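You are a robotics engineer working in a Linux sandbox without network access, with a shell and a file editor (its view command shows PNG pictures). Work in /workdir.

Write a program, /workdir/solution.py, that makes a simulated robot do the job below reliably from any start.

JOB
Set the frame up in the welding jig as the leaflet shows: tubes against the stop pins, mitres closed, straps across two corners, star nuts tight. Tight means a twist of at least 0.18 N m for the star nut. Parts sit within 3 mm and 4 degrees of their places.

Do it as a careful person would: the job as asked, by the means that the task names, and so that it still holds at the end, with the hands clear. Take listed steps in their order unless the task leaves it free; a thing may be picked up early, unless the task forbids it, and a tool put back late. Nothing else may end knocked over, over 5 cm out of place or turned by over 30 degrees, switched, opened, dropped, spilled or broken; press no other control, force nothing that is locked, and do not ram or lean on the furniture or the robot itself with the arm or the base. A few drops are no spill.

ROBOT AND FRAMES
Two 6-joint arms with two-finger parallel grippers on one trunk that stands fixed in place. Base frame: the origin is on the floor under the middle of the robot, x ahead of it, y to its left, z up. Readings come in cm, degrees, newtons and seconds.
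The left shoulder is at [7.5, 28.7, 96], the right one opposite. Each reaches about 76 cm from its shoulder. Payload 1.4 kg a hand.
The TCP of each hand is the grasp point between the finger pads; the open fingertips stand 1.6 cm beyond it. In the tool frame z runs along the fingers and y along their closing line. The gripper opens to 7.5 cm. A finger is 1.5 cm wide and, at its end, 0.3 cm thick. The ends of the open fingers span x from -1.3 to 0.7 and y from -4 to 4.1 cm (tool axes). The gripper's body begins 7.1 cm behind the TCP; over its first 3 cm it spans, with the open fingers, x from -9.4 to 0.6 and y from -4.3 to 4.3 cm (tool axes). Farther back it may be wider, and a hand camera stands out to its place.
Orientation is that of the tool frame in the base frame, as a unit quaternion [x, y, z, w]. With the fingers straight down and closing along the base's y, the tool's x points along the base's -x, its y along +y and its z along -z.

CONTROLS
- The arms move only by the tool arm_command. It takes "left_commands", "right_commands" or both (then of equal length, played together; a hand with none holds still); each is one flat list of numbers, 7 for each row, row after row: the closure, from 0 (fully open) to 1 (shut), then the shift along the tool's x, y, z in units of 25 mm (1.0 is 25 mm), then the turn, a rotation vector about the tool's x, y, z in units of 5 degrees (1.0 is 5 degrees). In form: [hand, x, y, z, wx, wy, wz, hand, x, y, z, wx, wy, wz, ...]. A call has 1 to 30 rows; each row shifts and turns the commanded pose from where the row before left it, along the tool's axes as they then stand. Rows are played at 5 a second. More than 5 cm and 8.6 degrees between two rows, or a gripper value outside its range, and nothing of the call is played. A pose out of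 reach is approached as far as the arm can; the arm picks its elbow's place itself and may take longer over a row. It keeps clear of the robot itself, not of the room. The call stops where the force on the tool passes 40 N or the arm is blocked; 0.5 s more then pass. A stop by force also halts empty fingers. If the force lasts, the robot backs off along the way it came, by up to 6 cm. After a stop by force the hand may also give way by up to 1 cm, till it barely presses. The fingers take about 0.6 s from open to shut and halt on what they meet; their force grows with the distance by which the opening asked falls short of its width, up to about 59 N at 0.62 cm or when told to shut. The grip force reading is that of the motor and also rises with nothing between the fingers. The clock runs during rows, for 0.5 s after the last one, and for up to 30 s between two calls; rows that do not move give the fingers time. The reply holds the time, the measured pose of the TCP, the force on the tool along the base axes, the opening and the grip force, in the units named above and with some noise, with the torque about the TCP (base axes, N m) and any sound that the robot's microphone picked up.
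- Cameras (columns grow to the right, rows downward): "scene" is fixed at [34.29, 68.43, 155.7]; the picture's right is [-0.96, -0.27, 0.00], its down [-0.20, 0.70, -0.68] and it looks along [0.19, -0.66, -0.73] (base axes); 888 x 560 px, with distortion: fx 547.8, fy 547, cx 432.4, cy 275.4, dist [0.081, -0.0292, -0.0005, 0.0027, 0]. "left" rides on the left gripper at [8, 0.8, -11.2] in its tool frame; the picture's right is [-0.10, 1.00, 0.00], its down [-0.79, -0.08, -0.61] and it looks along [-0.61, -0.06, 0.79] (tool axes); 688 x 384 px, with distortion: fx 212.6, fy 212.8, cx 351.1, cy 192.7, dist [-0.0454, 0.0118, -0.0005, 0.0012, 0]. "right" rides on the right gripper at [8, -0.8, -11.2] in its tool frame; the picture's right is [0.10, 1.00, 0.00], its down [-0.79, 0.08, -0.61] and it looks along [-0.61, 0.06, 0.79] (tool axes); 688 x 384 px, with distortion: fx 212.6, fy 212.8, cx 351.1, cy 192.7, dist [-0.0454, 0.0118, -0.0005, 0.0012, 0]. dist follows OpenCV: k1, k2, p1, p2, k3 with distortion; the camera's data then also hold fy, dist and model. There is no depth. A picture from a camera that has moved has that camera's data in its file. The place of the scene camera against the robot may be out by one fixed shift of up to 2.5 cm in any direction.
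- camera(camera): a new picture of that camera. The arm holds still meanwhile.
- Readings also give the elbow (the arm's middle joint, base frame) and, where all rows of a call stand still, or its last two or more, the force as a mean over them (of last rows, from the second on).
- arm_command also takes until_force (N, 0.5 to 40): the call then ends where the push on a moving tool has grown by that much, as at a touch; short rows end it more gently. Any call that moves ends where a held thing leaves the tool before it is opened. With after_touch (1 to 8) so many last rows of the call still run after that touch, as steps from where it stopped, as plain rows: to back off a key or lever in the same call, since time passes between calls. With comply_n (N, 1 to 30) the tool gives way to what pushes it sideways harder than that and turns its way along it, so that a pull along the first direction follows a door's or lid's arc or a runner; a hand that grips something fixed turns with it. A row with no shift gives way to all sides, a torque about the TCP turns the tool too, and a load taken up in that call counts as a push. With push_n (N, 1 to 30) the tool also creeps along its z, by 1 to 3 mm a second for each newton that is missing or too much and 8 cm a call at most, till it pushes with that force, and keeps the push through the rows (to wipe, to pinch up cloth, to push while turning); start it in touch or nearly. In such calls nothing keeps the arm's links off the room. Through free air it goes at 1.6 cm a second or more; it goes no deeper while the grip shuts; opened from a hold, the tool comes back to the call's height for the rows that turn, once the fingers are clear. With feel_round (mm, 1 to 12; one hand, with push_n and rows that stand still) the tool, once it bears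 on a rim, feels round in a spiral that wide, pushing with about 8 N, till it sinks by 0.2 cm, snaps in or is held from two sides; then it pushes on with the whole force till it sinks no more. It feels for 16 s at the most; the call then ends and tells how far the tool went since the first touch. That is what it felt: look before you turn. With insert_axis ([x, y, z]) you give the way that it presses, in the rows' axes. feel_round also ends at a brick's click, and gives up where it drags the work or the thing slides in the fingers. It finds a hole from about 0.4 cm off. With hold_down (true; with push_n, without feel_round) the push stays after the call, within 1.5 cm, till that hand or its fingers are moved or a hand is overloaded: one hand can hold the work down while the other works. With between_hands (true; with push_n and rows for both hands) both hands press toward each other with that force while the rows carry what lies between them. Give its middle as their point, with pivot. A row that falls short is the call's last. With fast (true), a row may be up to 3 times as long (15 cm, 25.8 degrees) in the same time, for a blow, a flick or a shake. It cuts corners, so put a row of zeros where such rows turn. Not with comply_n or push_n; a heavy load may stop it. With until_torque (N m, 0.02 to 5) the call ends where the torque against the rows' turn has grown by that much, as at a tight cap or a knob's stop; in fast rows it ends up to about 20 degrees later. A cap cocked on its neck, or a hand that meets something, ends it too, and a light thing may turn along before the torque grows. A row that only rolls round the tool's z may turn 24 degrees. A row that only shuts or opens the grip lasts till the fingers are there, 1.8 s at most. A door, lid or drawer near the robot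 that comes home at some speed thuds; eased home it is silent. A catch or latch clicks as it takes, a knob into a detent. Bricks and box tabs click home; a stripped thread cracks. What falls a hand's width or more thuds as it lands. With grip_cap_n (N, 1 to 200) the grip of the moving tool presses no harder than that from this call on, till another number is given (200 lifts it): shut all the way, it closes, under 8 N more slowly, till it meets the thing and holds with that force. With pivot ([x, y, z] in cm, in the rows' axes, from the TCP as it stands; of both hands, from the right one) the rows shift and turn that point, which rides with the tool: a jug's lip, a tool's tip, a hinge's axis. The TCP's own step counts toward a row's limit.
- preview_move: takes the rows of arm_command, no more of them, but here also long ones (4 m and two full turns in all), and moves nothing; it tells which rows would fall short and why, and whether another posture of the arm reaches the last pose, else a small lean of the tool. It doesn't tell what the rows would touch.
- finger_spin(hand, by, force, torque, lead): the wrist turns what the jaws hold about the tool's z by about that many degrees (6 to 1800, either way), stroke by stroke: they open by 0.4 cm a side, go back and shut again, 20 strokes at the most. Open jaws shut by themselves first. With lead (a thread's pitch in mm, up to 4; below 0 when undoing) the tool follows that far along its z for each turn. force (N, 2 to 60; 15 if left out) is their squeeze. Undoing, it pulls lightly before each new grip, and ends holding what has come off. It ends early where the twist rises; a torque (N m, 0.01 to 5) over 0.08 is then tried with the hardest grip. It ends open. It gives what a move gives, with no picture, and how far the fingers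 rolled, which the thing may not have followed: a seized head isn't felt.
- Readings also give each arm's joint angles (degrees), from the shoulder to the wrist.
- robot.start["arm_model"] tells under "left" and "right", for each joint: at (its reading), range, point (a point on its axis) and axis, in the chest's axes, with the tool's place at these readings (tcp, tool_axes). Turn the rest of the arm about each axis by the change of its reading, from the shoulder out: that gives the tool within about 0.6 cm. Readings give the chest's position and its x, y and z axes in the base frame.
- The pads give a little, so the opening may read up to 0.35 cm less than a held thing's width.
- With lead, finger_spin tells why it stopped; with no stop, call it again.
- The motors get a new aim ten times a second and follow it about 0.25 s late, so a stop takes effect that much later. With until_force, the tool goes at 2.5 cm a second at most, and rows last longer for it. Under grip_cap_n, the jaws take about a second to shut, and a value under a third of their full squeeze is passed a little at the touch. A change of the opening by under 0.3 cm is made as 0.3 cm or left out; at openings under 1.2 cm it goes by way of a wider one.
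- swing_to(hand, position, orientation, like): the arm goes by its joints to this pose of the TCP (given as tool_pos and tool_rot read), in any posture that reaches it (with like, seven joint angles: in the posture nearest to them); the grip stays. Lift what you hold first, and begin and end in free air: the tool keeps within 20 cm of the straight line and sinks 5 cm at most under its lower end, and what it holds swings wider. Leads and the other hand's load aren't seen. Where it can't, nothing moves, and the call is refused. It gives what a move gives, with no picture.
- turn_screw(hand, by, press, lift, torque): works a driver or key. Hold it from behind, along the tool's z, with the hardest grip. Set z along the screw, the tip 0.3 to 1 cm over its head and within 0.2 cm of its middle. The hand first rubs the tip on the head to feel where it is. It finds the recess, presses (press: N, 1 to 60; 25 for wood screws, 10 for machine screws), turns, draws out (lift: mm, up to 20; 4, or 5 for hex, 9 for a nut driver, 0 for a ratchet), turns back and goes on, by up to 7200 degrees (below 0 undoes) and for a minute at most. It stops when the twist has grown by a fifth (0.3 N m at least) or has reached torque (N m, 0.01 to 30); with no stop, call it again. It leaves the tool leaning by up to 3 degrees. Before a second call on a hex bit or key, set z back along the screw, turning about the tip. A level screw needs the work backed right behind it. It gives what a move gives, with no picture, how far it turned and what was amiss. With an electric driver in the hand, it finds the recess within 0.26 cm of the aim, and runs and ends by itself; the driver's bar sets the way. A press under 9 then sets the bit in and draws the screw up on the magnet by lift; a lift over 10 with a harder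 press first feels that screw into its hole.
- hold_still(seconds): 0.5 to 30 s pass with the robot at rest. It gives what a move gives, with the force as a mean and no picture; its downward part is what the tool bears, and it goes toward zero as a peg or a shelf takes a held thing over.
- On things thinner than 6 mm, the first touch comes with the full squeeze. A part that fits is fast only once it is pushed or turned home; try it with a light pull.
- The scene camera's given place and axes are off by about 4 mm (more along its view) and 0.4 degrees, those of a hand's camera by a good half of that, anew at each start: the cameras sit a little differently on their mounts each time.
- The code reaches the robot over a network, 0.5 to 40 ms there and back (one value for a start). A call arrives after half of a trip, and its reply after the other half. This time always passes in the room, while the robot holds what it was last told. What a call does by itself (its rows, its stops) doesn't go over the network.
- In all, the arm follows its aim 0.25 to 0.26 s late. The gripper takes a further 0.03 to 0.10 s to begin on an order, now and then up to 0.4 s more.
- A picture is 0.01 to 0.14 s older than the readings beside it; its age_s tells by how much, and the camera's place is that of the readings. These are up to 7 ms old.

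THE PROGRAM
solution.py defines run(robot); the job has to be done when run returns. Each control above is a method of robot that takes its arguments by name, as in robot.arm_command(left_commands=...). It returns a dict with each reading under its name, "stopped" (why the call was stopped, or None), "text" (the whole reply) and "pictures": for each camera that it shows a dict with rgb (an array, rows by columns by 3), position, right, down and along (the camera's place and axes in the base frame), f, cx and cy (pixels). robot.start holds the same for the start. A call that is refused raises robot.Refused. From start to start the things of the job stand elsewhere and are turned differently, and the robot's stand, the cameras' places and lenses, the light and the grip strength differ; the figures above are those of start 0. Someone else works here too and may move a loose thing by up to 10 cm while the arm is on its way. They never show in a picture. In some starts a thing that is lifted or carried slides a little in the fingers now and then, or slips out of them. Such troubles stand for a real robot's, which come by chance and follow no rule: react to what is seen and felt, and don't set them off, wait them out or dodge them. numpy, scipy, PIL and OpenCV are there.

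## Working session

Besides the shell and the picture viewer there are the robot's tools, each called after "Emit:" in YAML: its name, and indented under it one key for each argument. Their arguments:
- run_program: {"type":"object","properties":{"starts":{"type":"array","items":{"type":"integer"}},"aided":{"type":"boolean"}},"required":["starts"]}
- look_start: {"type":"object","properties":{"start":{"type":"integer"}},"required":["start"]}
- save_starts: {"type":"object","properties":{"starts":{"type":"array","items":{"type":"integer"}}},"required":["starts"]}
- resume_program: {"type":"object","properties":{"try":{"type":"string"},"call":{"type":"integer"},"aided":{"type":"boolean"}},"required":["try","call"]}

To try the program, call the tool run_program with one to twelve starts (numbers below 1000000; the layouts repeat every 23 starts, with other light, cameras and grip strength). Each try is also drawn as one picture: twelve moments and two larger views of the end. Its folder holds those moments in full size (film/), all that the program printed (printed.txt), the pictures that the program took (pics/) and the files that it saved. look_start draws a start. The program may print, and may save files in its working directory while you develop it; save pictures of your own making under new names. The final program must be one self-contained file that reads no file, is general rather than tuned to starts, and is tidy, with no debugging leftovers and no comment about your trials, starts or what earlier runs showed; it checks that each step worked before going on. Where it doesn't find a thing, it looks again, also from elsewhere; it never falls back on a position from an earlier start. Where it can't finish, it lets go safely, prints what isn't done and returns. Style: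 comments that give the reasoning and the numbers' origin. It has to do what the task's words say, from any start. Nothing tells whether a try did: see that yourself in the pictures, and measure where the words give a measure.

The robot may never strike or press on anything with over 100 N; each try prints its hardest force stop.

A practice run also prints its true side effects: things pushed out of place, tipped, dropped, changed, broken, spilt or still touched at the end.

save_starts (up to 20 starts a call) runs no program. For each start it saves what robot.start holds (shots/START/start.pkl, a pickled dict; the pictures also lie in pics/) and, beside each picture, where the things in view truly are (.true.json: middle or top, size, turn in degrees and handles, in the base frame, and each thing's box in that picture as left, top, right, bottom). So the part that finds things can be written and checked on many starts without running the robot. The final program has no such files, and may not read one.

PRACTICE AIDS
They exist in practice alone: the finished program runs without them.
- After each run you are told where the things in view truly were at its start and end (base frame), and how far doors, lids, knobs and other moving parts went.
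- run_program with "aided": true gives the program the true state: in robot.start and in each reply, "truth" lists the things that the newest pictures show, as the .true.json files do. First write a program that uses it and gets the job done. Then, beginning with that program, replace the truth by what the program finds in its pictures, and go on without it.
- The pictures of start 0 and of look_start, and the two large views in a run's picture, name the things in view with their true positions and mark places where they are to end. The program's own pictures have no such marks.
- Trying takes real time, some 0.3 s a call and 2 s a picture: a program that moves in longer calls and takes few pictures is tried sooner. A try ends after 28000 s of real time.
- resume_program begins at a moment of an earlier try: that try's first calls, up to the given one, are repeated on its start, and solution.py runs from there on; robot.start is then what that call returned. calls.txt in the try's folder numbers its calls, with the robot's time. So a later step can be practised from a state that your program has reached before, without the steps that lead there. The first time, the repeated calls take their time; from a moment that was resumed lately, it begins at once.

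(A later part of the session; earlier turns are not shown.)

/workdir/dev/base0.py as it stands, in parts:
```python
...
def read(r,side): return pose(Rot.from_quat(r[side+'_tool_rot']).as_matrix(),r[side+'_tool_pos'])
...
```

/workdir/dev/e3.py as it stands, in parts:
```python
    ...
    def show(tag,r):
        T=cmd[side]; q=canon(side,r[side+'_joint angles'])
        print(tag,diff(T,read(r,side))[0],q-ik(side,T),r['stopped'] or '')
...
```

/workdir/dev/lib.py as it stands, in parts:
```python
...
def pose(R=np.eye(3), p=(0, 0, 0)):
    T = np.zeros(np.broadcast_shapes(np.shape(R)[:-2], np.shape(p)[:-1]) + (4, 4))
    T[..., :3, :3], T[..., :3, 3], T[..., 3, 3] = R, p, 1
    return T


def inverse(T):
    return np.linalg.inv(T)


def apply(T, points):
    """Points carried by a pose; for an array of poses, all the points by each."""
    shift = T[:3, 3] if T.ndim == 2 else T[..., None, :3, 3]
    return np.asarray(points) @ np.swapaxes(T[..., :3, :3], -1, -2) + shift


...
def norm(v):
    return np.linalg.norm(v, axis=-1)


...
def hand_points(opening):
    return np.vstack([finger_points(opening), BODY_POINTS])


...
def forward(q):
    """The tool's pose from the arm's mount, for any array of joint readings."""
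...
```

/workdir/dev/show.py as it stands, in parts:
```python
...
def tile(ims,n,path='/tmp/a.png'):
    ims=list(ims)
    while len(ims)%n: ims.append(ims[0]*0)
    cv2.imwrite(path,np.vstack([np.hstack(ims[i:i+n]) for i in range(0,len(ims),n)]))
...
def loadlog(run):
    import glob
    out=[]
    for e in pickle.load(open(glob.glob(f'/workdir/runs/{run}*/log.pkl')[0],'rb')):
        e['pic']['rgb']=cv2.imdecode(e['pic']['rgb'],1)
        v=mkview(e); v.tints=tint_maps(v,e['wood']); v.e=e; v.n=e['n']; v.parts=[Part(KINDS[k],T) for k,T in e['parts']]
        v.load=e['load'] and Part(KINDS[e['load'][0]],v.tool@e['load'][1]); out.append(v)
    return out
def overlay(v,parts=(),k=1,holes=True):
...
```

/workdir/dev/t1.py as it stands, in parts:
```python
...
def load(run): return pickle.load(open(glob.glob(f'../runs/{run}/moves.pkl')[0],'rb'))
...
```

```bash
cd /workdir; cat src/70_job.py src/90_run.py; cat dev/build.sh dev/res.sh dev/spy.py dev/h.py dev/j.py dev/jr.py dev/show.py dev/s6.py
```

```text
# ---------------------------------------------------------------- the job

class Place:
    """Where a part belongs.

    A part with a depth is joined to a hole or stud so high over its pose.  A tube comes down
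    aside of its pose, clear of the pins and of the tubes before it, and then slides home.
    """

    def __init__(self, name, kind, T, depth=None, aside=(0, 0, 0)):
        self.name, self.kind, self.T, self.depth, self.aside = name, kind, T, depth, np.array(aside)
        self.corrections, self.tight = 0, False


# A nut slips 9 mm down its stud before the thread takes, and is then six turns off the strap.
NUT_SEATED, NUT_STARTED, THREAD_PITCH = PLATE_TOP + 4.02, PLATE_TOP + 4.78, 0.125
TWIST = 0.35            # N m; as the stop comes late the nut gets about 0.6, well over the 0.18 asked
STROKE = 170            # degrees that fit into one call


def leaflet_steps():
    """The places to fill, step by step.  The tubes are 2 cm square and the pins' heads 2.5 cm thick."""
    tube, strap = PLATE_TOP + 1, PLATE_TOP + 2.5
    return [
        [Place(f"stop pin at ({x}, {y})", PIN, flat(x, y, PLATE_TOP + 1.2), 2.0)
         for x, y in ((2.5, 12.5), (-2.5, 12.5), (-7.5, 7.5), (-7.5, -7.5))],
        [Place("left tube", SHORT, flat(0, 10.25, tube), aside=(0, -0.3, 0))],
        [Place("near tube", LONG, flat(-5.25, 0, tube, 90), aside=(0.25, -0.6, 0))],
        [Place("far tube", LONG, flat(5.25, 0, tube, -90), aside=(0.2, -0.3, 0))],
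        [Place("right tube", SHORT, flat(0, -10.25, tube, 180), aside=(0, -0.35, 0))],
        [Place(f"{side} strap", STRAP, flat(*stud, strap, 45), 2.7) for side, stud in zip(("left", "right"), STUDS)],
        [Place(f"{side} star nut", NUT, flat(*stud, NUT_STARTED), 0.95) for side, stud in zip(("left", "right"), STUDS)],
    ]


class Job(Hands):
    """Works through the leaflet's steps, always going by what was last seen."""

    def __init__(self, robot):
        super().__init__(robot)
        self.steps = leaflet_steps()
        self.places = sum(self.steps, [])
        self.checked = None             # the kind of part before which the jig was last looked over
        self.troubles = 0

    def occupant(self, place):
        """The part that is at a place, or so near that it need not be lifted again."""
        for part in self.parts:
            if part.kind is place.kind:
                if offset(part, place.T) < (0.3 if part.kind is PIN else 1.0):
                    return part

    def filled(self, place):
        """Parts are asked to be within 3 mm; half of that is aimed at, with more allowed after each try."""
        part = self.occupant(place)
        return bool(part) and (part.kind in (PIN, NUT) or offset(part, place.T) < 0.17 + 0.05 * place.corrections)

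    # ---- placing

    def plan(self, places):
        """The first leg of the cheapest way to fill one of the places, and the place if that leg ends there."""
        kind, best = places[0].kind, (np.inf, None, None)
        taken = [self.occupant(place) for place in self.places]
        if any(self.occupant(place) for place in places):
            places = [place for place in places if self.occupant(place)][:1]
            parts = [self.occupant(places[0])]
        else:
            parts = [part for part in self.parts if part.kind is kind and part not in taken]
        for part in parts:
            relief = self.relief(part)
            cost, legs = plan_legs(self.arms, part, [place.T for place in places],
                                   lambda: resting_places(kind, relief, self.spots(6, 0, 5)), relief)
            if legs and cost < best[0]:
                best = cost, legs[0], next((place for place in places if place.T is legs[0][3].part.T), None)
        if best[1] is None:
            raise Trouble(f"no way was found to bring a {kind.name} to its place")
        return best[1:]

    def carry(self, leg, place):
        """Takes a part from one stop to the next, which is a place in the jig or only a rest."""
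        start, which, grip, end = leg
        arm, like = self.arms[which], end.cost[which, grip].argmin()
        lies_near = place and self.occupant(place) is start.part
        self.grasp(arm, start, grip)
        goals = end.part.T @ end.grips.alike
        goal = goals[np.argmax(((end.tools[grip, like] @ arm.load.T)[:3, :3] * goals[:, :3, :3]).sum((1, 2)))]
        aside = place.aside if place else 0
        if lies_near:
            place.corrections += 1
        else:
            self.lift(arm)
            self.bring(arm, goal, aside)
            depth = place.depth if place else 2.0 * (arm.load.kind is PIN and in_plate(goal))
            self.enter(arm, goal, depth) if depth else self.lower(arm, goal, aside)
            self.seat(arm, goal, aside)
        if place and place.kind not in (PIN, NUT):
            self.slide_home(arm, goal)
        self.release(arm, goal, end.opening(grip, like))

    # ---- tightening

    def longest_stroke(self, nut):
        """An arm, and the tool's poses 5 degrees apart for its longest clockwise stroke on the seated nut.

        Where upright fingers are out of reach, leaning ones go round the stud's axis.
        """
        grips, relief = GRIPS[NUT], self.relief(nut)
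        T = grips.tools(Part(NUT, flat(*nut.place[:2], NUT_SEATED)))[0]
        T = np.tile(T[:, ::-1], (1, 2, 1, 1))
        step, strokes = 720 / T.shape[1], []
        roomy = np.array([relief.room(apply(row, hand_points(grips.width + 1.8))) > 0.3 for row in T])
        for arm in self.arms:
            good = roomy & (arm.play(T) > 3) & (arm.play(shifted(T, HOVER * UP)) > 1)
            joined = good[:, 1:] & good[:, :-1] & (abs(np.diff(arm.joints(T), axis=1)).max(-1) < 2.5 * step)
            for poses, row in zip(T, joined):
                for run, in ndimage.find_objects(ndimage.label(row)[0]):
                    spare = max(run.stop - run.start - int(STROKE / step), 0)
                    first, last = run.start + spare // 2, run.stop - (spare + 1) // 2
                    lean = np.degrees(np.arccos(-poses[0, 2, 2]))
                    strokes.append(((last - first) * step - lean + spare / 10, arm, poses[first], (last - first) * step))
        if not strokes:
            raise Trouble("no hand can turn the nut")
        return max(strokes, key=lambda stroke: stroke[0])[1:]

    def nut_height(self, arm, nut):
        """Measures how far a nut on its stud still is over the strap."""
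        view = self.look(arm)
        guesses = [Part(NUT, flat(*nut.place[:2], nut.place[2], yaw)) for yaw in (0, 20, 40)]
        seen = max((fit_part([view], guess, self.others(nut), ON_STUD) for guess in guesses), key=lambda part: part.share)
        print("   nut", seen.place, round(seen.place[2] - NUT_SEATED, 2), round(seen.share, 2))  #DBG
        if seen.share < FOUND - 0.1:
            self.parts.remove(nut)
            raise Trouble("the nut is not on its stud")
        nut.T = seen.T
        return seen.place[2] - NUT_SEATED

    def tighten(self, place):
        """Runs a nut down stroke by stroke till it resists."""
        nut = self.occupant(place)
        axis = pose(p=(*place.T[:2, 3], 0))
        nut.T[:2, 3] = axis[:2, 3]
        arm, start, arc = self.longest_stroke(nut)
        print("   stroke", arm.side, arc, np.degrees(np.arccos(-start[2, 2])))  #DBG
        opening = GRIPS[NUT].width + 1.8

        def hand(turned, height):
            return shifted(axis @ pose(turn(2, -turned)) @ inverse(axis) @ start, np.multiply.outer(height, UP))

        self.travel(arm, arm.joints(hand(0, HOVER)), opening)
        height = self.nut_height(arm, nut)
        arm.settle(hand(0, HOVER), 0.2)
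        arm.glide(hand(0, height), 5)
        ahead, back = arc * eased(int(arc / 6.4) + 1), arc * (1 - eased(int(arc / 6.4) + 1))
        for _ in range(int(9 * 360 / arc)):
            arm.settle(hand(0, height), 0.25, tries=2)
            arm.grip(0)
            if abs(arm.opening - GRIPS[NUT].width) > 0.45:
                raise Trouble("the fingers do not close on the nut")
            height = max(height - THREAD_PITCH * arc / 360, 0)
            try:
                # The aim sinks 2 mm more than the thread does, which presses lightly for it to take.
                arm.follow(arm.joints(hand(ahead, height - 0.2)), free=False, until_torque=TWIST)
                turned = arc
            except Stopped as stop:
                turned = wrap(heading(start[:3, 1]) - heading(arm.tool()[:3, 1]))
                print("   ", stop, turned, height)  #DBG
                if self.resists(arm, hand, turned):
                    self.let_go(arm, opening)
                    place.tight = self.nut_height(arm, nut) < 0.25
                    if not place.tight:
                        raise Trouble("the nut resists before it is down on the strap")
                    return
            print("   turned", gap(hand(turned, height), arm.tool()), np.array(arm.reply[arm.side + "_ft_torque"]))  #DBG
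            arm.grip(opening)
            arm.follow(arm.joints(hand(back[back < turned + 1], height)))
        raise Trouble("the nut does not get tight")

    def resists(self, arm, hand, turned):
        """Whether the gripped nut stands a steady twist, as the motors' torque shows it."""
        height = arm.tool()[2, 3] - hand(turned, 0)[2, 3]
        for ahead in (3, 5, 7):
            arm.send([arm.joints(hand(turned + ahead, height))] * 4)
            twist = arm.reply[arm.side + "_ft_torque"][2]
            print("   resists", ahead, twist, gap(hand(turned, height), arm.tool()))  #DBG
            if twist > 0.45:
                return True
        return False

    # ---- the whole

    def check_jig(self):
        """Measures all that is in the jig once more, from three sides."""
        self.review(self.look_over(np.array([place.T[:3, 3] for place in self.places]), 3, 10))

    def advance(self):
        """Does the next thing that is to be done; says whether there was one."""
        for step in self.steps:
            if places := [place for place in step if not self.filled(place)]:
                kind = places[0].kind
                if kind in (STRAP, NUT) and self.checked is not kind:
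                    self.checked = kind
                    self.check_jig()
                elif kind in self.missing():
                    self.search(np.zeros(3))
                    if kind in self.missing():
                        raise Trouble(f"a {kind.name} was not found")
                else:
                    self.carry(*self.plan(places))
                return True
        for place in self.steps[-1]:
            if not place.tight:
                self.tighten(place)
                return True
        return False

    def recover(self):
        """Gets the hand empty and clear, then looks what has become of the things near it."""
        arm = self.busy
        if arm is None:
            return
        place, load = arm.tool()[:3, 3], arm.load
        if load and load.lifted and arm.opening > GRIPS[load.kind].width - 0.45:
            self.lay_down(arm)
        else:
            self.let_go(arm, min(max(arm.opening, arm.asked, GRIPS[load.kind].width if load else 0) + 0.8, FULL_OPENING))
        self.search(place)

    def work(self):
        self.survey()
        upset = False
        for _ in range(80):             # an untroubled job takes 16 to 25 rounds
            try:
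                if upset:
                    self.recover()
                    upset = False
                if not self.advance():
                    break
            except Trouble as trouble:
                print("Trouble:", trouble)
                upset, self.troubles = True, self.troubles + 1
                if self.troubles > 14:
                    break
        self.park()

    def left_undone(self):
        return [place.name for place in self.places if not self.filled(place) or place.kind is NUT and not place.tight]


def run(robot):
    job = Job(robot)
    job.work()
    undone = job.left_undone()
    print("Not done: " + ", ".join(undone) if undone else "The frame is set up and both nuts are tight.")
#!/bin/bash
# build.sh [main-file]: library + spy + given main (or the real one)
cd /workdir
if [ -n "$1" ]; then cat src/[0-8]*.py dev/spy.py "$@" > solution.py; else cat src/*.py > solution.py; fi
cat src/[0-8]*.py > dev/lib.py
python3 -m py_compile solution.py
#!/bin/bash
# res.sh RUN CALL [recover]
cd /workdir; echo "RUN,CALL,RECOVER='$1',$2,${3:-0}" > /tmp/rc.py; dev/build.sh dev/h.py dev/j.py /tmp/rc.py dev/jr.py
import pickle,time
np.set_printoptions(suppress=True,precision=2,linewidth=200)
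LOG=[]; TRUTH={}
class Spy:
    def __init__(s,robot): s.r=robot; s.start=robot.start; s.Refused=robot.Refused; s.n=0; s.truth=[]; s.clock=0; s.reply=None
    def __getattr__(s,k):
        f=getattr(s.r,k)
        def g(**kw):
            s.n+=1; r=f(**kw); s.reply=r; s.clock=r.get('clock',s.clock)
            if k=='camera':
                s.last=r['pictures'][kw['camera']]; s.truth=r.get('truth',[])
            return r
        return g
_look=Bench.look
def _spy_look(self,arm):
    pre=arm.tool(); q0=arm.q; v=_look(self,arm); r=arm.robot
    if CHAT: print(f'  [{r.n}] look {arm.side} holes {getattr(v,"holes",0)} corr',gap(pre,arm.tool()),'sd',np.sqrt(np.diag(v.doubt_at(arm.tool()[:3,3]))))
    pic=dict(r.last); pic['rgb']=cv2.imencode('.png',pic['rgb'])[1] if KEEP else None
    LOG.append(dict(n=r.n,side=arm.side,pic=pic,T=v.T,lens=arm.lens(),opening=arm.opening,truth=r.truth,holes=getattr(v,'holes',0),
        parts=[(p.kind.name,p.T) for p in self.parts],load=arm.load and (arm.load.kind.name,arm.load.T),wood=arm.wood,doubt=v.doubt,q=arm.q))
    v.n=r.n
    return v
Bench.look=_spy_look; KEEP=True
MOVES=[]
def dump(): pickle.dump(LOG,open('log.pkl','wb')); pickle.dump(MOVES,open('moves.pkl','wb'))
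CHAT=True
_follow=Arm.follow
def _spy_follow(self,path,*a,**k):
    q0=self.q; r=_follow(self,path,*a,**k); miss=self.q-path[-1]
    MOVES.append(dict(side=self.side,n=self.robot.n,q0=q0,path=np.array(path),q=self.q,free=k.get('free',True),load=self.load and (self.load.kind.name,self.load.T),
        F=self.reply[self.side+'_contact_force'],M=self.reply[self.side+'_ft_torque'],aim=backward(self.aim)))
    if CHAT and abs(miss).max()>0.6: print(f'  [{self.robot.n}] miss',miss,'rows',len(path),'peak',abs(np.diff(np.r_[[q0],path],axis=0)).max(0).round(1))
    return r
Arm.follow=_spy_follow
_KINDS={k.name:k for k in (PIN,LONG,SHORT,STRAP,NUT,HOLDER)}
def plain(o):
    if isinstance(o,Part): return ('Part',{k:(v.name if isinstance(v,Kind) else v) for k,v in o.__dict__.items() if not isinstance(v,(Part,Stop))})
    return o
def unplain(o):
    if isinstance(o,tuple) and o[0]=='Part':
        p=Part(_KINDS[o[1]['kind']],o[1]['T']); p.__dict__.update({k:v for k,v in o[1].items() if k!='kind'}); return p
    return o
def snap(b):
    n=b.arms[0].robot.n
    d=dict(arms=[{k:plain(v) for k,v in a.__dict__.items() if k not in('robot','field','reply')} for a in b.arms],parts=[plain(p) for p in b.parts],
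           backdrop=b.backdrop.astype(np.float16),busy=b.busy and b.arms.index(b.busy),n=n,extra={k:v for k,v in b.__dict__.items() if k in('troubles',)},places=[(p.corrections,p.tight) for p in getattr(b,'places',[])],checked=getattr(b,'checked',None) and b.checked.name)
    pickle.dump(d,open(f'snap{n}.pkl','wb'))
def restore(cls,robot,run,n):
    d=pickle.load(open(f'/workdir/runs/{run}/snap{n}.pkl','rb')); r=Spy(robot); now=robot.start
    r.start=pickle.load(open(f'/workdir/shots/{int(run.split("start")[1])%23}/start.pkl','rb')); b=cls(r); r.n=n
    for a,s in zip(b.arms,d['arms']): a.__dict__.update({k:unplain(v) for k,v in s.items()}); a.reply=now
    b.parts=[unplain(p) for p in d['parts']]; b.backdrop=d['backdrop'].astype(np.float32); b.busy=None if d['busy'] is None else b.arms[d['busy']]
    b.__dict__.update(d['extra'])
    for p,(c,t) in zip(getattr(b,'places',[]),d.get('places',[])): p.corrections,p.tight=c,t
    b.checked=_KINDS.get(d.get('checked')); return b
PIN_GOALS=[flat(x,y,PLATE_TOP+1.2) for x,y in ((2.5,12.5),(-2.5,12.5),(-7.5,7.5),(-7.5,-7.5))]
def state(a,goal,tag):
    r=a.reply; P=a.tool()@a.load.T; tip=apply(P,(0,0,a.load.kind.bottom))-apply(goal,(0,0,a.load.kind.bottom))
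    print(f'   [{a.robot.n}]',tag,'tip',tip,'rot',gap(goal,P)[3:],'F',np.array(r[a.side+'_contact_force']),'M',np.array(r[a.side+'_ft_torque']),'open',a.opening,r['stopped'] or '')
def describe(b,leg):
    a,arm,g,c=leg; G=a.grips.poses[g]; out=f"{'LR'[arm]} {a.part.kind.name} p{np.degrees(np.arctan2(-G[2,0],-G[2,2])):.0f} t{a.grips.tilt[g]:.0f}"
    for s in (a,c):
        k=s.cost[arm,g].argmin(); T=s.tools[g,k]; out+=f" {s.part.place} lean{np.degrees(np.arccos(-T[2,2])):.0f} j{b.arms[arm].play(T):.0f} r{s.room[g,k]:.1f}"
    return out
def truth(a,name):
    print('   truth',[(t['centre'],t['yaw'],t['tilt']) for t in a.robot.truth if name in t['name'] and 'holder' not in t['name']])

def quick(b,sides):
    global CHAT
    CHAT=False; views=[]
    for a in b.arms: a.swing(b.waiting(a))
    for a in b.arms: views+=b.find_jig(a)
    for a in b.arms:
        if a.side in sides:
            pts=b.spots(3,1.5,2); pts=pts[(a.sign*pts[:,1]>10)&(abs(pts[:,1])<52)]; had=np.zeros(len(pts))
            views+=[b.look_at(a,pts,had,5) for _ in range(3)]
    b.find_leaflet(views); b.pick_out(views,(5,0),(27,58))
def best_leg(b,kind,goals,done=()):
    best=(np.inf,)
    for p in b.parts:
        if p.kind is kind and p not in done:
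            rel=b.relief(p); c,legs=plan_legs(b.arms,p,goals,lambda:resting_places(kind,rel,b.spots(6,0,5)),rel)
            if c<best[0]: best=(c,legs)
    print('LEG',round(best[0],2),len(best[1]),describe(b,best[1][0])); return best[1]
def raw(a,rows,**opt):
    t=a.reply['clock']; r=a.note(a.robot.arm_command(**{a.side+'_commands':list(map(float,np.ravel(rows)))},**opt)); a.aim=None
    print('   raw',opt.keys(),round(r['clock']-t,1),'s:',' / '.join(l for l in r['text'].split('\n') if not l.startswith(('left_','right_','clock','chest','truth')))[:400])
    return r
CHAT=False
def plate_in_base(b):
    p=(b.arms[0].mount@inverse(nudged(b.arms[0].base,b.arms[0].errors[MOUNT])))[:3,3]
    return np.array([41+5*round((p[0]-41)/5),0.5+5*round((p[1]-0.5)/5),74])
_TN={'stop pin':'red stop pin','long tube':'long mitred tube','short tube':'short mitred tube','strap':'corner strap','star nut':'star nut','pin holder':'stop pin holder'}
def true_of(b,p,tr):
    c=[t for t in tr if t['name']==_TN[p.kind.name]]
    if not c: return ''
    o=plate_in_base(b); t=min(c,key=lambda t:norm(t['centre']-o-p.place)); mid=apply(p.T,(0,0,-1.0 if p.kind is PIN else 0))
    return f"true-belief {t['centre']-o-mid} tilt {t['tilt']} vs {np.degrees(np.arccos(np.clip(p.T[2,2],-1,1))):.0f}"+(f" yaw {wrap(t['yaw']-heading(p.T[:3,0]),180):.1f}" if p.kind not in(PIN,NUT) else '')
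def wrapm(cls,name,before=None,after=None):
    f=getattr(cls,name)
    def g(self,*a,**k):
        if before: before(self,*a,**k)
        r=f(self,*a,**k)
        if after: after(self,*a,**k)
        return r
    setattr(cls,name,g)
def clock(b): return f"[{b.arms[0].robot.n} {b.arms[0].robot.clock:.0f}s cpu{time.process_time():.0f}]"
wrapm(Job,'carry',lambda b,leg,place:print('LEG',clock(b),describe(b,leg),place and place.name))
wrapm(Job,'advance',snap)
wrapm(Job,'recover',lambda b:(print('RECOVER',clock(b)),snap(b)))
wrapm(Job,'tighten',lambda b,p:print('TIGHTEN',clock(b)))
wrapm(Job,'pick_out',None,lambda b,*a:print('   picked out; missing',[k.name for k in b.missing()],clock(b)))
wrapm(Job,'survey',None,lambda b:print('   parts',[(p.kind.name[:6],p.place.round(0).tolist(),round(float(p.fit),2)) for p in b.parts]))
wrapm(Job,'inspect',None,lambda b,a:a.robot.truth and print('      ',true_of(b,Part(a.load.kind,a.tool()@a.load.T),a.robot.truth)))
def finish(b):
    print('END',clock(b),'troubles',b.troubles,'undone',b.left_undone())
def run(robot):
    b=Job(Spy(robot))
    try: b.work(); finish(b)
    finally: dump()
def run(robot):
    b=restore(Job,robot,RUN,CALL); b.arms[0].robot.reply=robot.start; b.survey=(b.recover if RECOVER else lambda:None)
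    try: b.work(); finish(b)
    finally: dump()
from lib import *
import pickle
np.set_printoptions(suppress=True,precision=2,linewidth=200)
def canvas(rgb,k): return cv2.resize(np.clip(rgb,0,255).astype(np.uint8)[...,::-1],None,fx=k,fy=k,interpolation=cv2.INTER_CUBIC)
def dots(im,uv,k,col=(0,255,0),r=1):
    for u,v in uv.reshape(-1,2):
        if abs(u)<2000 and abs(v)<2000: cv2.circle(im,(int(((u+.5)*k-.5)*16),int(((v+.5)*k-.5)*16)),int(r*16),col,-1,cv2.LINE_AA,4)
def tile(ims,n,path='/tmp/a.png'):
    ims=list(ims)
    while len(ims)%n: ims.append(ims[0]*0)
    cv2.imwrite(path,np.vstack([np.hstack(ims[i:i+n]) for i in range(0,len(ims),n)]))
def mkview(e):
    v=View(e['pic']); v.T=e['T']; v.paint(v.free,hand_solids(e['opening']),e['lens'],2); v.tool=v.T@inverse(e['lens']); v.doubt=e.get('doubt',np.eye(6)*.01); return v
KINDS={k.name:k for k in (PIN,LONG,SHORT,STRAP,NUT,HOLDER)}
def loadlog(run):
    import glob
    out=[]
    for e in pickle.load(open(glob.glob(f'/workdir/runs/{run}*/log.pkl')[0],'rb')):
        e['pic']['rgb']=cv2.imdecode(e['pic']['rgb'],1)
        v=mkview(e); v.tints=tint_maps(v,e['wood']); v.e=e; v.n=e['n']; v.parts=[Part(KINDS[k],T) for k,T in e['parts']]
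        v.load=e['load'] and Part(KINDS[e['load'][0]],v.tool@e['load'][1]); out.append(v)
    return out
def overlay(v,parts=(),k=1,holes=True):
    im=canvas(v.rgb,k)
    if holes: dots(im,v.project(HOLES),k,(0,255,0),1)
    for p in parts:
        cam=inverse(p.T)@v.T
        pts=np.concatenate([pr.edges(cam[:3,3]) for pr in p.kind.prisms] if p.kind is PIN else [p.kind.prisms[0].rim,p.kind.circles],1)[0]
        dots(im,v.project(pts,cam),k,(255,255,0),.5+.25*k)
    cv2.putText(im,f"{v.n} h{v.e['holes']}",(5,20),0,.6,(0,0,255),2)
    return im
from show import *
import sys
L={v.n:v for v in loadlog(sys.argv[1])}
ns=[n for n in L if int(sys.argv[2])<=n<=int(sys.argv[3])] if sys.argv[2].isdigit() and len(sys.argv)==4 else [int(x) for x in sys.argv[2].split(',')]
tile([overlay(L[n],L[n].parts+([L[n].load] if L[n].load else []),1,False) for n in ns[:8]],2)
```

```bash
cd /workdir; ls runs | tail -12; ls runs/035_start0 | grep -v snap | head -20; du -sh runs; df -h . | tail -1; python3 - <<'E'
import re
s=open('dev/show.py').read()
s=s.replace("def loadlog(run):","def loadlog(run,keep=lambda n:True):").replace("        e['pic']['rgb']=cv2.imdecode","        if not keep(e['n']): continue\n        e['pic']['rgb']=cv2.imdecode")
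open('dev/show.py','w').write(s)
open('dev/s6.py','w').write('''from show import *
import sys
if len(sys.argv)==4: keep=lambda n:int(sys.argv[2])<=n<=int(sys.argv[3])
else: keep=lambda n,ns=[int(x) for x in sys.argv[2].split(',')]:n in ns
L=loadlog(sys.argv[1],keep); print([v.n for v in L])
tile([overlay(v,v.parts+([v.load] if v.load else []),1,False) for v in L[:8]],2)
''')
E
grep -n -E "LEG|Trouble|RECOVER|parts" runs/035_start0/printed.txt | head -30 | cut -c1-330
```

```text
029_start11
030_start11
031_start11
032_start11
033_start11
034_start11
035_start0
035_start1
035_start17
035_start2
035_start6
035_start8
calls.txt
film
film.png
log.pkl
moves.pkl
pics
printed.txt
solution.py
2.3G	runs
/dev/vda        252G  3.9G   78G   5% /
2:   parts [('pin ho', [6.0, -32.0, 1.0], 0.58), ('long t', [6.0, 32.0, 1.0], 0.9), ('long t', [14.0, 28.0, 1.0], 0.85), ('short ', [-13.0, 22.0, 1.0], 0.9), ('short ', [-3.0, 34.0, 1.0], 0.86), ('strap', [-10.0, -22.0, 0.0], 0.88), ('strap', [-2.0, -20.0, 1.0], 0.77), ('star n', [-2.0, -29.0, 1.0], 0.62), ('star n', [-14.0, -35
3:LEG [38 90s cpu19] R stop pin p-5 t0 [  6.2  -34.25   3.72] lean4 j10 r1.4 [-7.5 -7.5  3.8] lean5 j11 r2.2 stop pin at (-7.5, -7.5)
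16:LEG [62 142s cpu20] R stop pin p-15 t0 [  6.04 -29.03   3.68] lean14 j9 r2.2 [-7.5  7.5  3.8] lean15 j9 r1.4 stop pin at (-7.5, 7.5)
31:LEG [87 180s cpu20] R stop pin p40 t0 [  6.51 -39.46   3.24] lean40 j38 r2.2 [-2.5 12.5  3.8] lean40 j10 r1.4 stop pin at (-2.5, 12.5)
33:Trouble: the stop pin is not where it should be
34:RECOVER [89 186s cpu20]
40:LEG [98 199s cpu21] R stop pin p40 t0 [  6.32 -39.48   3.72] lean38 j36 r2.2 [-2.5 12.5  3.8] lean40 j10 r1.4 stop pin at (-2.5, 12.5)
53:LEG [120 230s cpu22] R stop pin p45 t0 [ 15.68 -14.63   3.24] lean45 j12 r2.2 [ 2.5 12.5  3.8] lean45 j9 r1.0 stop pin at (2.5, 12.5)
55:Trouble: the stop pin is not where it should be
56:RECOVER [122 234s cpu22]
61:LEG [132 257s cpu29] R stop pin p100 t0 [ 12.14 -20.68   1.22] lean32 j12 r1.0 [-24.58 -46.05   1.24] lean10 j38 r2.2 None
73:Trouble: the stop pin is not where it should be
74:RECOVER [150 292s cpu30]
121:Trouble: a stop pin was not found
122:RECOVER [272 571s cpu47]
164:Trouble: a stop pin was not found
165:RECOVER [396 877s cpu65]
217:Trouble: a stop pin was not found
218:RECOVER [517 1185s cpu82]
270:Trouble: a stop pin was not found
271:RECOVER [651 1546s cpu100]
326:Trouble: a stop pin was not found
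327:RECOVER [773 1847s cpu118]
382:Trouble: a stop pin was not found
383:RECOVER [895 2151s cpu136]
440:Trouble: a stop pin was not found
441:RECOVER [1019 2471s cpu154]
495:Trouble: a stop pin was not found
496:RECOVER [1141 2779s cpu170]
538:Trouble: a stop pin was not found
```

```bash
cd /workdir/dev; sed -n 1,75p ../runs/035_start0/printed.txt | cut -c1-260; python3 s6.py 035_start0 1 122
```

```text
   picked out; missing [] [38 90s cpu19]
   parts [('pin ho', [6.0, -32.0, 1.0], 0.58), ('long t', [6.0, 32.0, 1.0], 0.9), ('long t', [14.0, 28.0, 1.0], 0.85), ('short ', [-13.0, 22.0, 1.0], 0.9), ('short ', [-3.0, 34.0, 1.0], 0.86), ('strap', [-10.0, -22.0, 0.0], 0.88), ('strap', [-2.0, -20.0, 1.0],
LEG [38 90s cpu19] R stop pin p-5 t0 [  6.2  -34.25   3.72] lean4 j10 r1.4 [-7.5 -7.5  3.8] lean5 j11 r2.2 stop pin at (-7.5, -7.5)
   sight stop pin [-0.02 -0.09  0.01  0.01 -0.03  0.  ] 0.14 0.83 0.79 50
   at grip [ 0.02 -0.12 -0.07 -0.09 -0.19 -0.09]
   gripped [-0.04 -0.05 -0.1  -0.15  0.05  0.  ] 2.38 59.6
   lifted [ 0.11  0.01 -0.15  0.07 -0.14 -0.01]
   inspect [-0.    0.   -0.01 -0.04  0.18 -0.  ] 0.81 0.63 27 2.38
       true-belief [-0.03  0.19 -0.12] tilt 0 vs 1
   inspect [-0.01  0.   -0.02  0.01  0.24  0.  ] 0.8 0.61 27 2.38
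       true-belief [ 0.04 -0.06  0.03] tilt 1 vs 0
   [56] above tip [0.06 0.04 2.41] rot [ 0.18 -0.2   0.06] F [ 2.3  1.8 -1.2] M [0.   0.05 0.01] open 2.38 
   [57] peck tip [-0.03 -0.05  1.42] rot [ 0.04  0.02 -0.07] F [-3.1 -1.5 -2.7] M [ 0.03 -0.04 -0.03] open 2.38 
   [58] seat tip [-0.08  0.    0.08] rot [-0.38  0.09  0.21] F [-2.5 -2.9 -1.7] M [0.03 0.   0.02] open 2.38 
   sight stop pin [ 0.   -0.07  0.01  0.02  0.02 -0.  ] 0.02 0.79 0.78 51
LEG [62 142s cpu20] R stop pin p-15 t0 [  6.04 -29.03   3.68] lean14 j9 r2.2 [-7.5  7.5  3.8] lean15 j9 r1.4 stop pin at (-7.5, 7.5)
   sight stop pin [-0.05  0.22  0.01  0.03 -0.07  0.  ] 0.14 0.66 0.61 50
   at grip [ 0.1  -0.01  0.16  0.06 -0.13 -0.05]
   gripped [ 0.19 -0.06  0.19  0.1  -0.42 -0.12] 2.39 58.7
   lifted [ 0.13  0.06  0.09 -0.04 -0.34  0.08]
   inspect [-0.14  0.   -0.07 -0.01  0.35 -0.  ] 0.6 0.54 24 2.39
       true-belief [-0.02  0.   -0.14] tilt 1 vs 1
   inspect [-0.15 -0.   -0.06 -0.01  0.32 -0.  ] 0.64 0.57 23 2.39
       true-belief [ 0.05 -0.06  0.04] tilt 1 vs 1
   [78] above tip [ 0.03 -0.02  2.55] rot [-0.06  0.08 -0.05] F [ 1.3  0.  -0.7] M [-0.02  0.02  0.02] open 2.39 
   [79] peck tip [-0.04  0.12  1.67] rot [ 0.12 -0.2   0.12] F [ 1.7  1.3 -0.8] M [ 0.02  0.03 -0.04] open 2.39 
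   [81] above tip [-0.03  0.01  2.55] rot [-0.03 -0.03  0.11] F [ 0.3  1.1 -0.9] M [-0.03  0.03 -0.03] open 2.39 
   [82] peck tip [-0.02  0.02  1.39] rot [ 0.12 -0.21 -0.06] F [-2.7 -1.4 -1.6] M [ 0.05 -0.05 -0.02] open 2.39 
   [83] seat tip [-0.02  0.04  0.02] rot [ 0.3  -0.46  0.14] F [-1.9 -1.  -1.5] M [0.04 0.02 0.02] open 2.4 
   sight stop pin [-0.01 -0.02  0.   -0.08 -0.   -0.  ] 0.01 0.85 0.83 50
LEG [87 180s cpu20] R stop pin p40 t0 [  6.51 -39.46   3.24] lean40 j38 r2.2 [-2.5 12.5  3.8] lean40 j10 r1.4 stop pin at (-2.5, 12.5)
   sight stop pin [-0.3   0.08 -0.01  0.   -0.   -0.  ] -0.14 0.46 0.17 38
Trouble: the stop pin is not where it should be
RECOVER [89 186s cpu20]
   review pin holder [  6.07 -31.7    1.2 ] [ 0.    0.01 -0.    0.04  0.21  0.01] 0.77 211
   review strap [ -9.64 -21.81   0.49] [ 0.   -0.03 -0.    0.05 -0.   -0.13] 0.92 111
   review strap [ -1.62 -19.53   0.51] [ 0.02 -0.06  0.    0.01  0.    0.15] 0.9 59
   review star nut [ -1.76 -29.24   1.06] [ 0.05 -0.01 -0.   -0.04  0.03  0.33] 0.67 180
   picked out; missing [] [98 199s cpu21]
LEG [98 199s cpu21] R stop pin p40 t0 [  6.32 -39.48   3.72] lean38 j36 r2.2 [-2.5 12.5  3.8] lean40 j10 r1.4 stop pin at (-2.5, 12.5)
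   sight stop pin [-0.01  0.04 -0.    0.   -0.01 -0.  ] -0.02 0.52 0.48 51
   at grip [-0.01  0.    0.18 -0.08  0.05  0.08]
   gripped [-0.    0.    0.17 -0.    0.04  0.11] 2.4 59.4
   lifted [ 0.03 -0.08 -0.08  0.02 -0.23 -0.16]
   inspect [-0.09  0.01 -0.01 -0.04 -0.22  0.03] 0.49 0.43 46 2.4
       true-belief [-0.05  0.1   0.03] tilt 0 vs 2
   inspect [-0.08  0.01 -0.01 -0.07 -0.19  0.06] 0.43 0.43 45 2.39
       true-belief [ 0.01 -0.01  0.02] tilt 2 vs 0
   [114] above tip [-0.04  0.18  2.44] rot [ 0.21 -0.04 -0.01] F [-1.4 -0.2 -1.4] M [ 0.01  0.02 -0.01] open 2.39 
   [115] peck tip [-0.06  0.04  1.24] rot [ 0.05  0.05 -0.04] F [-1.6 -1.6 -1.2] M [0.04 0.   0.  ] open 2.39 
   [116] seat tip [-0.05  0.09  0.03] rot [-0.    0.04  0.07] F [-1.  -1.6 -0.6] M [-0.03  0.01 -0.01] open 2.39 
   sight stop pin [ 0.01 -0.07 -0.    0.01 -0.01 -0.  ] -0.0 0.57 0.5 52
LEG [120 230s cpu22] R stop pin p45 t0 [ 15.68 -14.63   3.24] lean45 j12 r2.2 [ 2.5 12.5  3.8] lean45 j9 r1.0 stop pin at (2.5, 12.5)
   sight stop pin [-0.1  -0.17  0.   -0.   -0.    0.  ] 0.0 0.04 0.03 72
Trouble: the stop pin is not where it should be
RECOVER [122 234s cpu22]
   review strap [ -9.64 -21.84   0.49] [-0.03  0.08 -0.   -0.03 -0.05  0.31] 0.87 64
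   review strap [ -1.6  -19.58   0.51] [ 0.    0.08  0.    0.03  0.1  -0.31] 0.69 78
   review stop pin [-7.57 -7.54  3.81] [ 0.08  0.04  0.    0.07  0.07 -0.  ] 0.85 52
   picked out; missing [] [132 257s cpu23]
LEG [132 257s cpu29] R stop pin p100 t0 [ 12.14 -20.68   1.22] lean32 j12 r1.0 [-24.58 -46.05   1.24] lean10 j38 r2.2 None
   sight stop pin [ 0.06  0.05 -0.    0.01 -0.01  0.56] -0.01 0.6 0.55 81
   at grip [-0.01 -0.14 -0.13 -0.17  0.15 -0.06]
   gripped [-0.03 -0.14 -0.31 -0.19 -0.04 -0.08] 2.38 59.0
   lifted [-0.09 -0.08 -0.13  0.09 -0.27 -0.05]
   inspect [0.18 0.   0.06 0.01 0.03 0.04] 0.5 0.36 58 2.38
       true-belief [ 0.05  0.   -0.07] tilt 90 vs 90
   inspect [ 0.21 -0.    0.09 -0.01 -0.08 -0.06] 0.57 0.43 60 2.38
       true-belief [ 0.03  0.01 -0.09] tilt 91 vs 90
   [145] low tip [ 0.05 -0.    0.52] rot [ 0.2  -0.06  0.11] F [ 0.5 -0.3 -0.7] M [0.   0.   0.03] open 2.38 
   [146] seat tip [-0.13  0.08 -0.36] rot [ 0.03  0.13 -0.04] F [-0.5  1.1 -1.5] M [-0.02 -0.03 -0.01] open 2.38 
   sight stop pin [-0.1   0.04  0.   -0.    0.    0.18] 0.01 0.18 0.09 85
Trouble: the stop pin is not where it should be
RECOVER [150 292s cpu30]
   review star nut [-13.5  -35.16   1.04] [ 0.06  0.07 -0.   -0.02  0.09  0.89] 0.67 167
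[5, 7, 9, 11, 13, 15, 17, 19, 23, 25, 28, 30, 32, 34, 36, 38, 40, 45, 48, 62, 65, 70, 72, 87, 89, 94, 96, 98, 100, 104, 106, 120, 122]
```

View /workdir/start0/pics/000_scene.png

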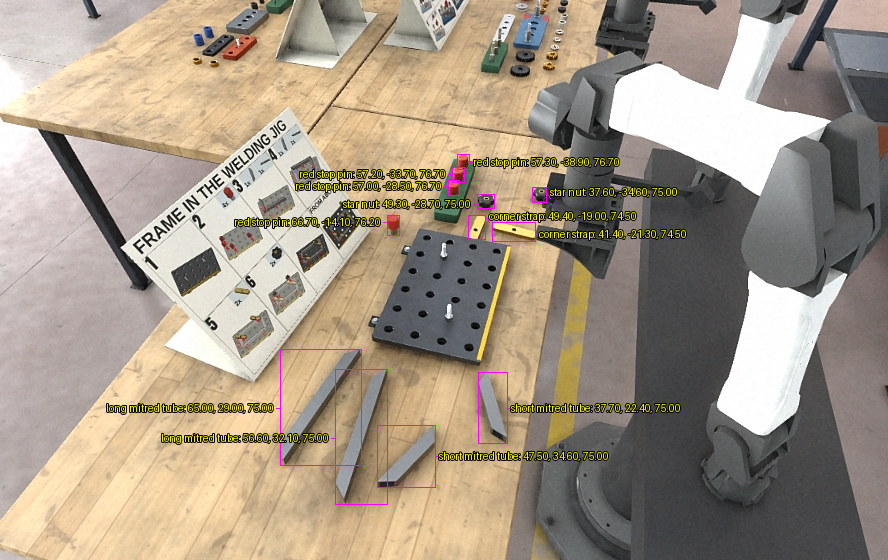

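```bash
cd /workdir/dev; python3 - <<'E'
import pickle,numpy as np
for run in ('035_start0','035_start6','035_start17','035_start2','035_start8','035_start1'):
    L=pickle.load(open(f'/workdir/runs/{run}/log.pkl','rb'))
    last={}
    print(run)
    k=0
    for e in L:
        for t in e['truth']:
            key=t.get('id',None)
            if t['name']=='red stop pin':
                c=np.array(t['centre'])
                if not any(np.linalg.norm(c-p)<0.6 for p in last.values()) and c[2]<77.5:
                    last[len(last)]=c
                    if k<16: print('  ',e['n'],c,t['tilt'],{k:v for k,v in t.items() if k not in('centre','tilt','name','size','box')})
                    k+=1
    del L
E
```

```text
035_start0
   5 [ 66.7 -14.1  76.2] 0 {'yaw': -127.0, 'foot_top_z': [74.0, 78.5]}
   5 [ 57.  -28.5  76.7] 0 {'yaw': -88.0, 'foot_top_z': [74.5, 79.0]}
   5 [ 57.2 -33.7  76.7] 0 {'yaw': -88.0, 'foot_top_z': [74.5, 79.0]}
   5 [ 57.3 -38.9  76.7] 0 {'yaw': -88.0, 'foot_top_z': [74.5, 79.0]}
   62 [43.5 -7.  76.8] 0 {'yaw': 106.0, 'foot_top_z': [74.6, 79.0]}
   87 [43.5  8.  76.8] 0 {'yaw': -59.0, 'foot_top_z': [74.6, 79.0]}
   120 [48.5 13.  76.8] 0 {'yaw': -73.0, 'foot_top_z': [74.6, 79.0]}
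   122 [ 62.7 -21.   75.3] 90 {'yaw': 149.0, 'foot_top_z': [73.8, 76.7]}
   150 [ 26.2 -83.7   1.4] 87 {'yaw': 171.0, 'foot_top_z': [-0.3, 3.2]}
035_start6
   5 [59.5  3.7 75.2] 90 {'yaw': -117.0, 'foot_top_z': [73.8, 76.7]}
   5 [61.5 -0.1 75.2] 90 {'yaw': 83.0, 'foot_top_z': [73.8, 76.7]}
   5 [65.2 -0.4 76.2] 0 {'yaw': -84.0, 'foot_top_z': [74.0, 78.5]}
   5 [63.  -8.8 76.2] 0 {'yaw': 169.0, 'foot_top_z': [74.0, 78.5]}
   70 [38.5 13.  76.8] 0 {'yaw': 153.0, 'foot_top_z': [74.6, 79.0]}
   72 [66.3  8.5 75.3] 90 {'yaw': -7.0, 'foot_top_z': [73.8, 76.7]}
   95 [73.5  7.5 75.3] 90 {'yaw': -7.0, 'foot_top_z': [73.5, 77.0]}
   124 [33.3 -5.6 75.3] 90 {'yaw': -149.0, 'foot_top_z': [73.5, 77.0]}
   151 [38.5 28.  76.8] 0 {'yaw': -34.0, 'foot_top_z': [74.6, 79.0]}
035_start17
   5 [64.8 -3.4 76.2] 0 {'yaw': -36.0, 'foot_top_z': [74.0, 78.5]}
   5 [59.2  2.1 76.2] 0 {'yaw': 3.0, 'foot_top_z': [74.0, 78.5]}
   5 [ 60.7 -19.3  76.2] 0 {'yaw': -20.0, 'foot_top_z': [74.0, 78.5]}
   5 [ 49.7 -24.8  76.2] 0 {'yaw': -131.0, 'foot_top_z': [74.0, 78.5]}
   115 [38.5 13.  76.8] 0 {'yaw': 168.0, 'foot_top_z': [74.6, 79.0]}
   135 [48.5 33.  76.8] 0 {'yaw': 33.0, 'foot_top_z': [74.6, 79.0]}
   157 [43.5 33.  76.8] 0 {'yaw': -9.0, 'foot_top_z': [74.6, 79.0]}
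   160 [ 65.5 -14.3  75.3] 90 {'yaw': -44.0, 'foot_top_z': [73.6, 76.9]}
   243 [38.5  8.  76.8] 0 {'yaw': 101.0, 'foot_top_z': [74.6, 79.0]}
   268 [38.5 28.  76.8] 0 {'yaw': 116.0, 'foot_top_z': [74.6, 79.0]}
035_start2
   5 [62.2 -0.5 76.2] 0 {'yaw': 4.0, 'foot_top_z': [74.0, 78.5]}
   5 [ 59.8 -14.5  75.2] 90 {'yaw': 85.0, 'foot_top_z': [73.5, 77.0]}
   5 [ 56.1 -24.8  76.2] 0 {'yaw': 24.0, 'foot_top_z': [74.0, 78.5]}
   5 [ 48.8 -33.1  76.2] 0 {'yaw': -124.0, 'foot_top_z': [74.0, 78.5]}
   85 [38.5  8.  76.8] 0 {'yaw': 175.0, 'foot_top_z': [74.6, 79.0]}
   190 [38.5 23.  76.8] 0 {'yaw': 8.0, 'foot_top_z': [74.6, 79.0]}
   210 [48.5 28.  76.8] 0 {'yaw': 18.0, 'foot_top_z': [74.6, 79.0]}
   228 [ 27.1 -17.7  75.3] 90 {'yaw': 151.0, 'foot_top_z': [73.5, 77.0]}
   249 [43.5 28.  76.8] 0 {'yaw': -51.0, 'foot_top_z': [74.6, 79.0]}
035_start8
   5 [ 53.4 -12.8  75.2] 90 {'yaw': 174.0, 'foot_top_z': [73.8, 76.7]}
   5 [ 52.3 -17.8  75.2] 90 {'yaw': -65.0, 'foot_top_z': [73.8, 76.7]}
   5 [ 69.4 -27.1  76.2] 0 {'yaw': -146.0, 'foot_top_z': [74.0, 78.5]}
   5 [ 65.8 -37.8  76.2] 0 {'yaw': 124.0, 'foot_top_z': [74.0, 78.5]}
   56 [43.5 13.  76.8] 0 {'yaw': 156.0, 'foot_top_z': [74.6, 79.0]}
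   80 [43.5 -2.  76.8] 0 {'yaw': -146.0, 'foot_top_z': [74.6, 79.0]}
   121 [48.5 18.  76.8] 0 {'yaw': 51.0, 'foot_top_z': [74.6, 79.0]}
   134 [ 54.9 -12.7  75.2] 90 {'yaw': 177.0, 'foot_top_z': [73.8, 76.7]}
   152 [ 56.4 -12.7  75.2] 90 {'yaw': 180.0, 'foot_top_z': [73.8, 76.7]}
   168 [ 57.9 -12.4  75.2] 90 {'yaw': -179.0, 'foot_top_z': [73.8, 76.7]}
   185 [ 59.  -12.   75.2] 90 {'yaw': -177.0, 'foot_top_z': [73.7, 76.8]}
   212 [ 26.  -17.7   1.3] 90 {'yaw': -30.0, 'foot_top_z': [-0.3, 2.8]}
035_start1
   5 [ 55.7 -13.8  75.2] 90 {'yaw': -1.0, 'foot_top_z': [73.5, 77.0]}
   5 [ 59.6 -24.7  76.7] 0 {'yaw': -89.0, 'foot_top_z': [74.5, 79.0]}
   5 [ 59.7 -29.8  76.7] 0 {'yaw': -89.0, 'foot_top_z': [74.5, 79.0]}
   5 [ 50.9 -40.3  76.2] 0 {'yaw': 140.0, 'foot_top_z': [74.0, 78.5]}
   54 [43.5 -2.  76.8] 0 {'yaw': 80.0, 'foot_top_z': [74.6, 79.0]}
```

```bash
cd /workdir/dev; python3 s6.py 035_start0 104,106,120,122; sed -n 118,124p ../runs/035_start0/calls.txt | cut -c1-200
```

```text
[104, 106, 120, 122]
118 228.1 s arm_command
119 229.9 s arm_command
120 229.9 s camera
121 234.2 s arm_command
122 234.2 s camera
123 235.4 s arm_command
124 236.3 s arm_command
```

View /tmp/a.png

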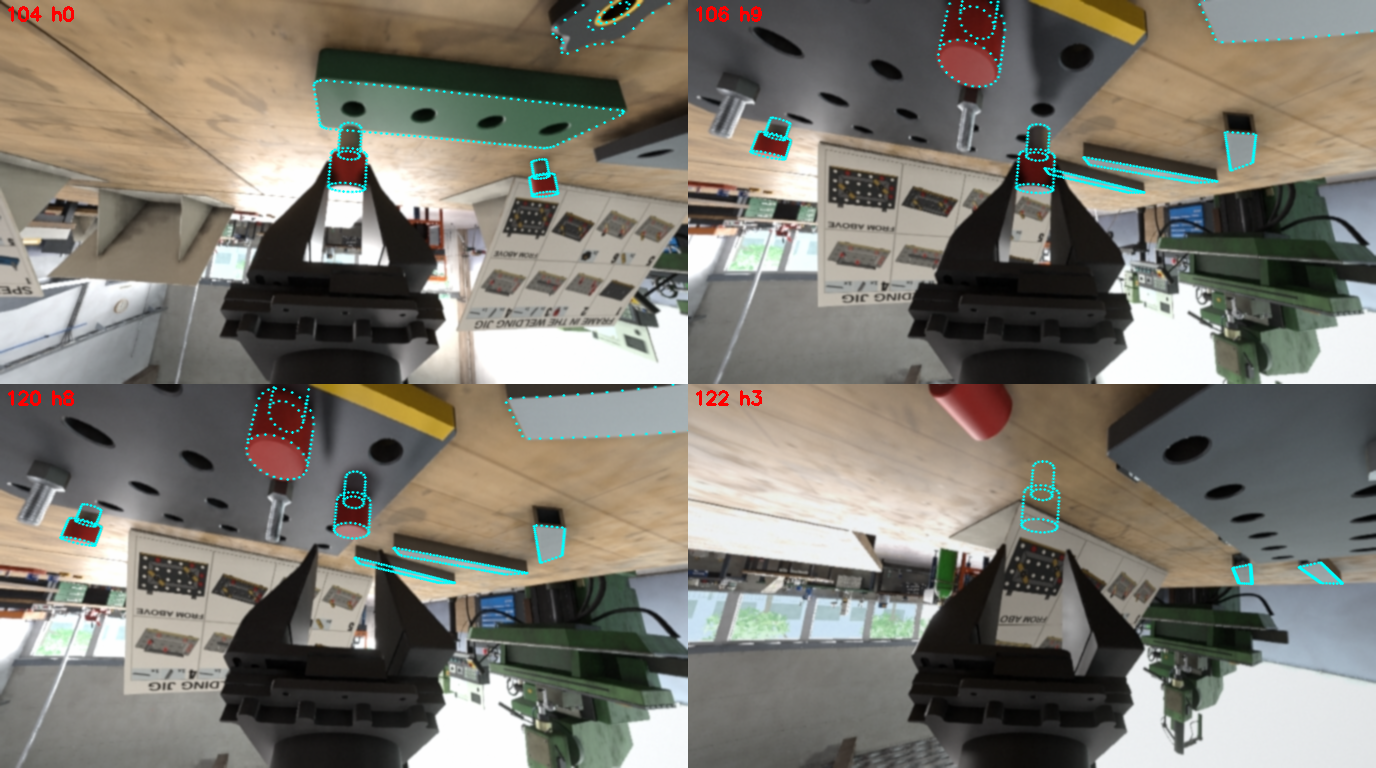

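```bash
cd /workdir/dev; cat > k1.py <<'E'
from show import *
import sys
for run,n0,n1,pin in (('035_start0',104,122,(66.7,-14.1)),('035_start6',5,72,(65.2,-.4)),('035_start17',5,160,(60.7,-19.3))):
    M=pickle.load(open(f'/workdir/runs/{run}/moves.pkl','rb'))
    L=[(e['n'],e['side'],e['T']@inverse(e['lens']),e['q'],e['truth']) for e in pickle.load(open(f'/workdir/runs/{run}/log.pkl','rb')) if e['n']<=n1]
    st=pickle.load(open(f'/workdir/shots/{run.split("start")[1]}/start.pkl','rb'))
    seen=[n for n,_,_,_,tr in L if any(t['name']=='red stop pin' and norm(np.array(t['centre'][:2])-pin)<.5 for t in tr)]
    print(run,'last seen in place',seen[-1])
    for m in M:
        if seen[-1]<m['n']<=n1:
            mount=pose(p=(*st['arm_model'][m['side']]['point'][0][:2],96))
            P=apply(mount@forward(m['path']),hand_points(4.0))
            d=norm(P[...,:2]-pin); near=d<4
            if near.any(): print('  ',m['n'],m['side'],'lowest hand point within 4 cm of the pin',(P[...,2][near].min()-74).round(1))
E
python3 k1.py
```

```text
035_start0 last seen in place 120
   121 right lowest hand point within 4 cm of the pin 5.5
035_start6 last seen in place 70
   71 right lowest hand point within 4 cm of the pin 7.3
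035_start17 last seen in place 157
   159 right lowest hand point within 4 cm of the pin 5.7
```

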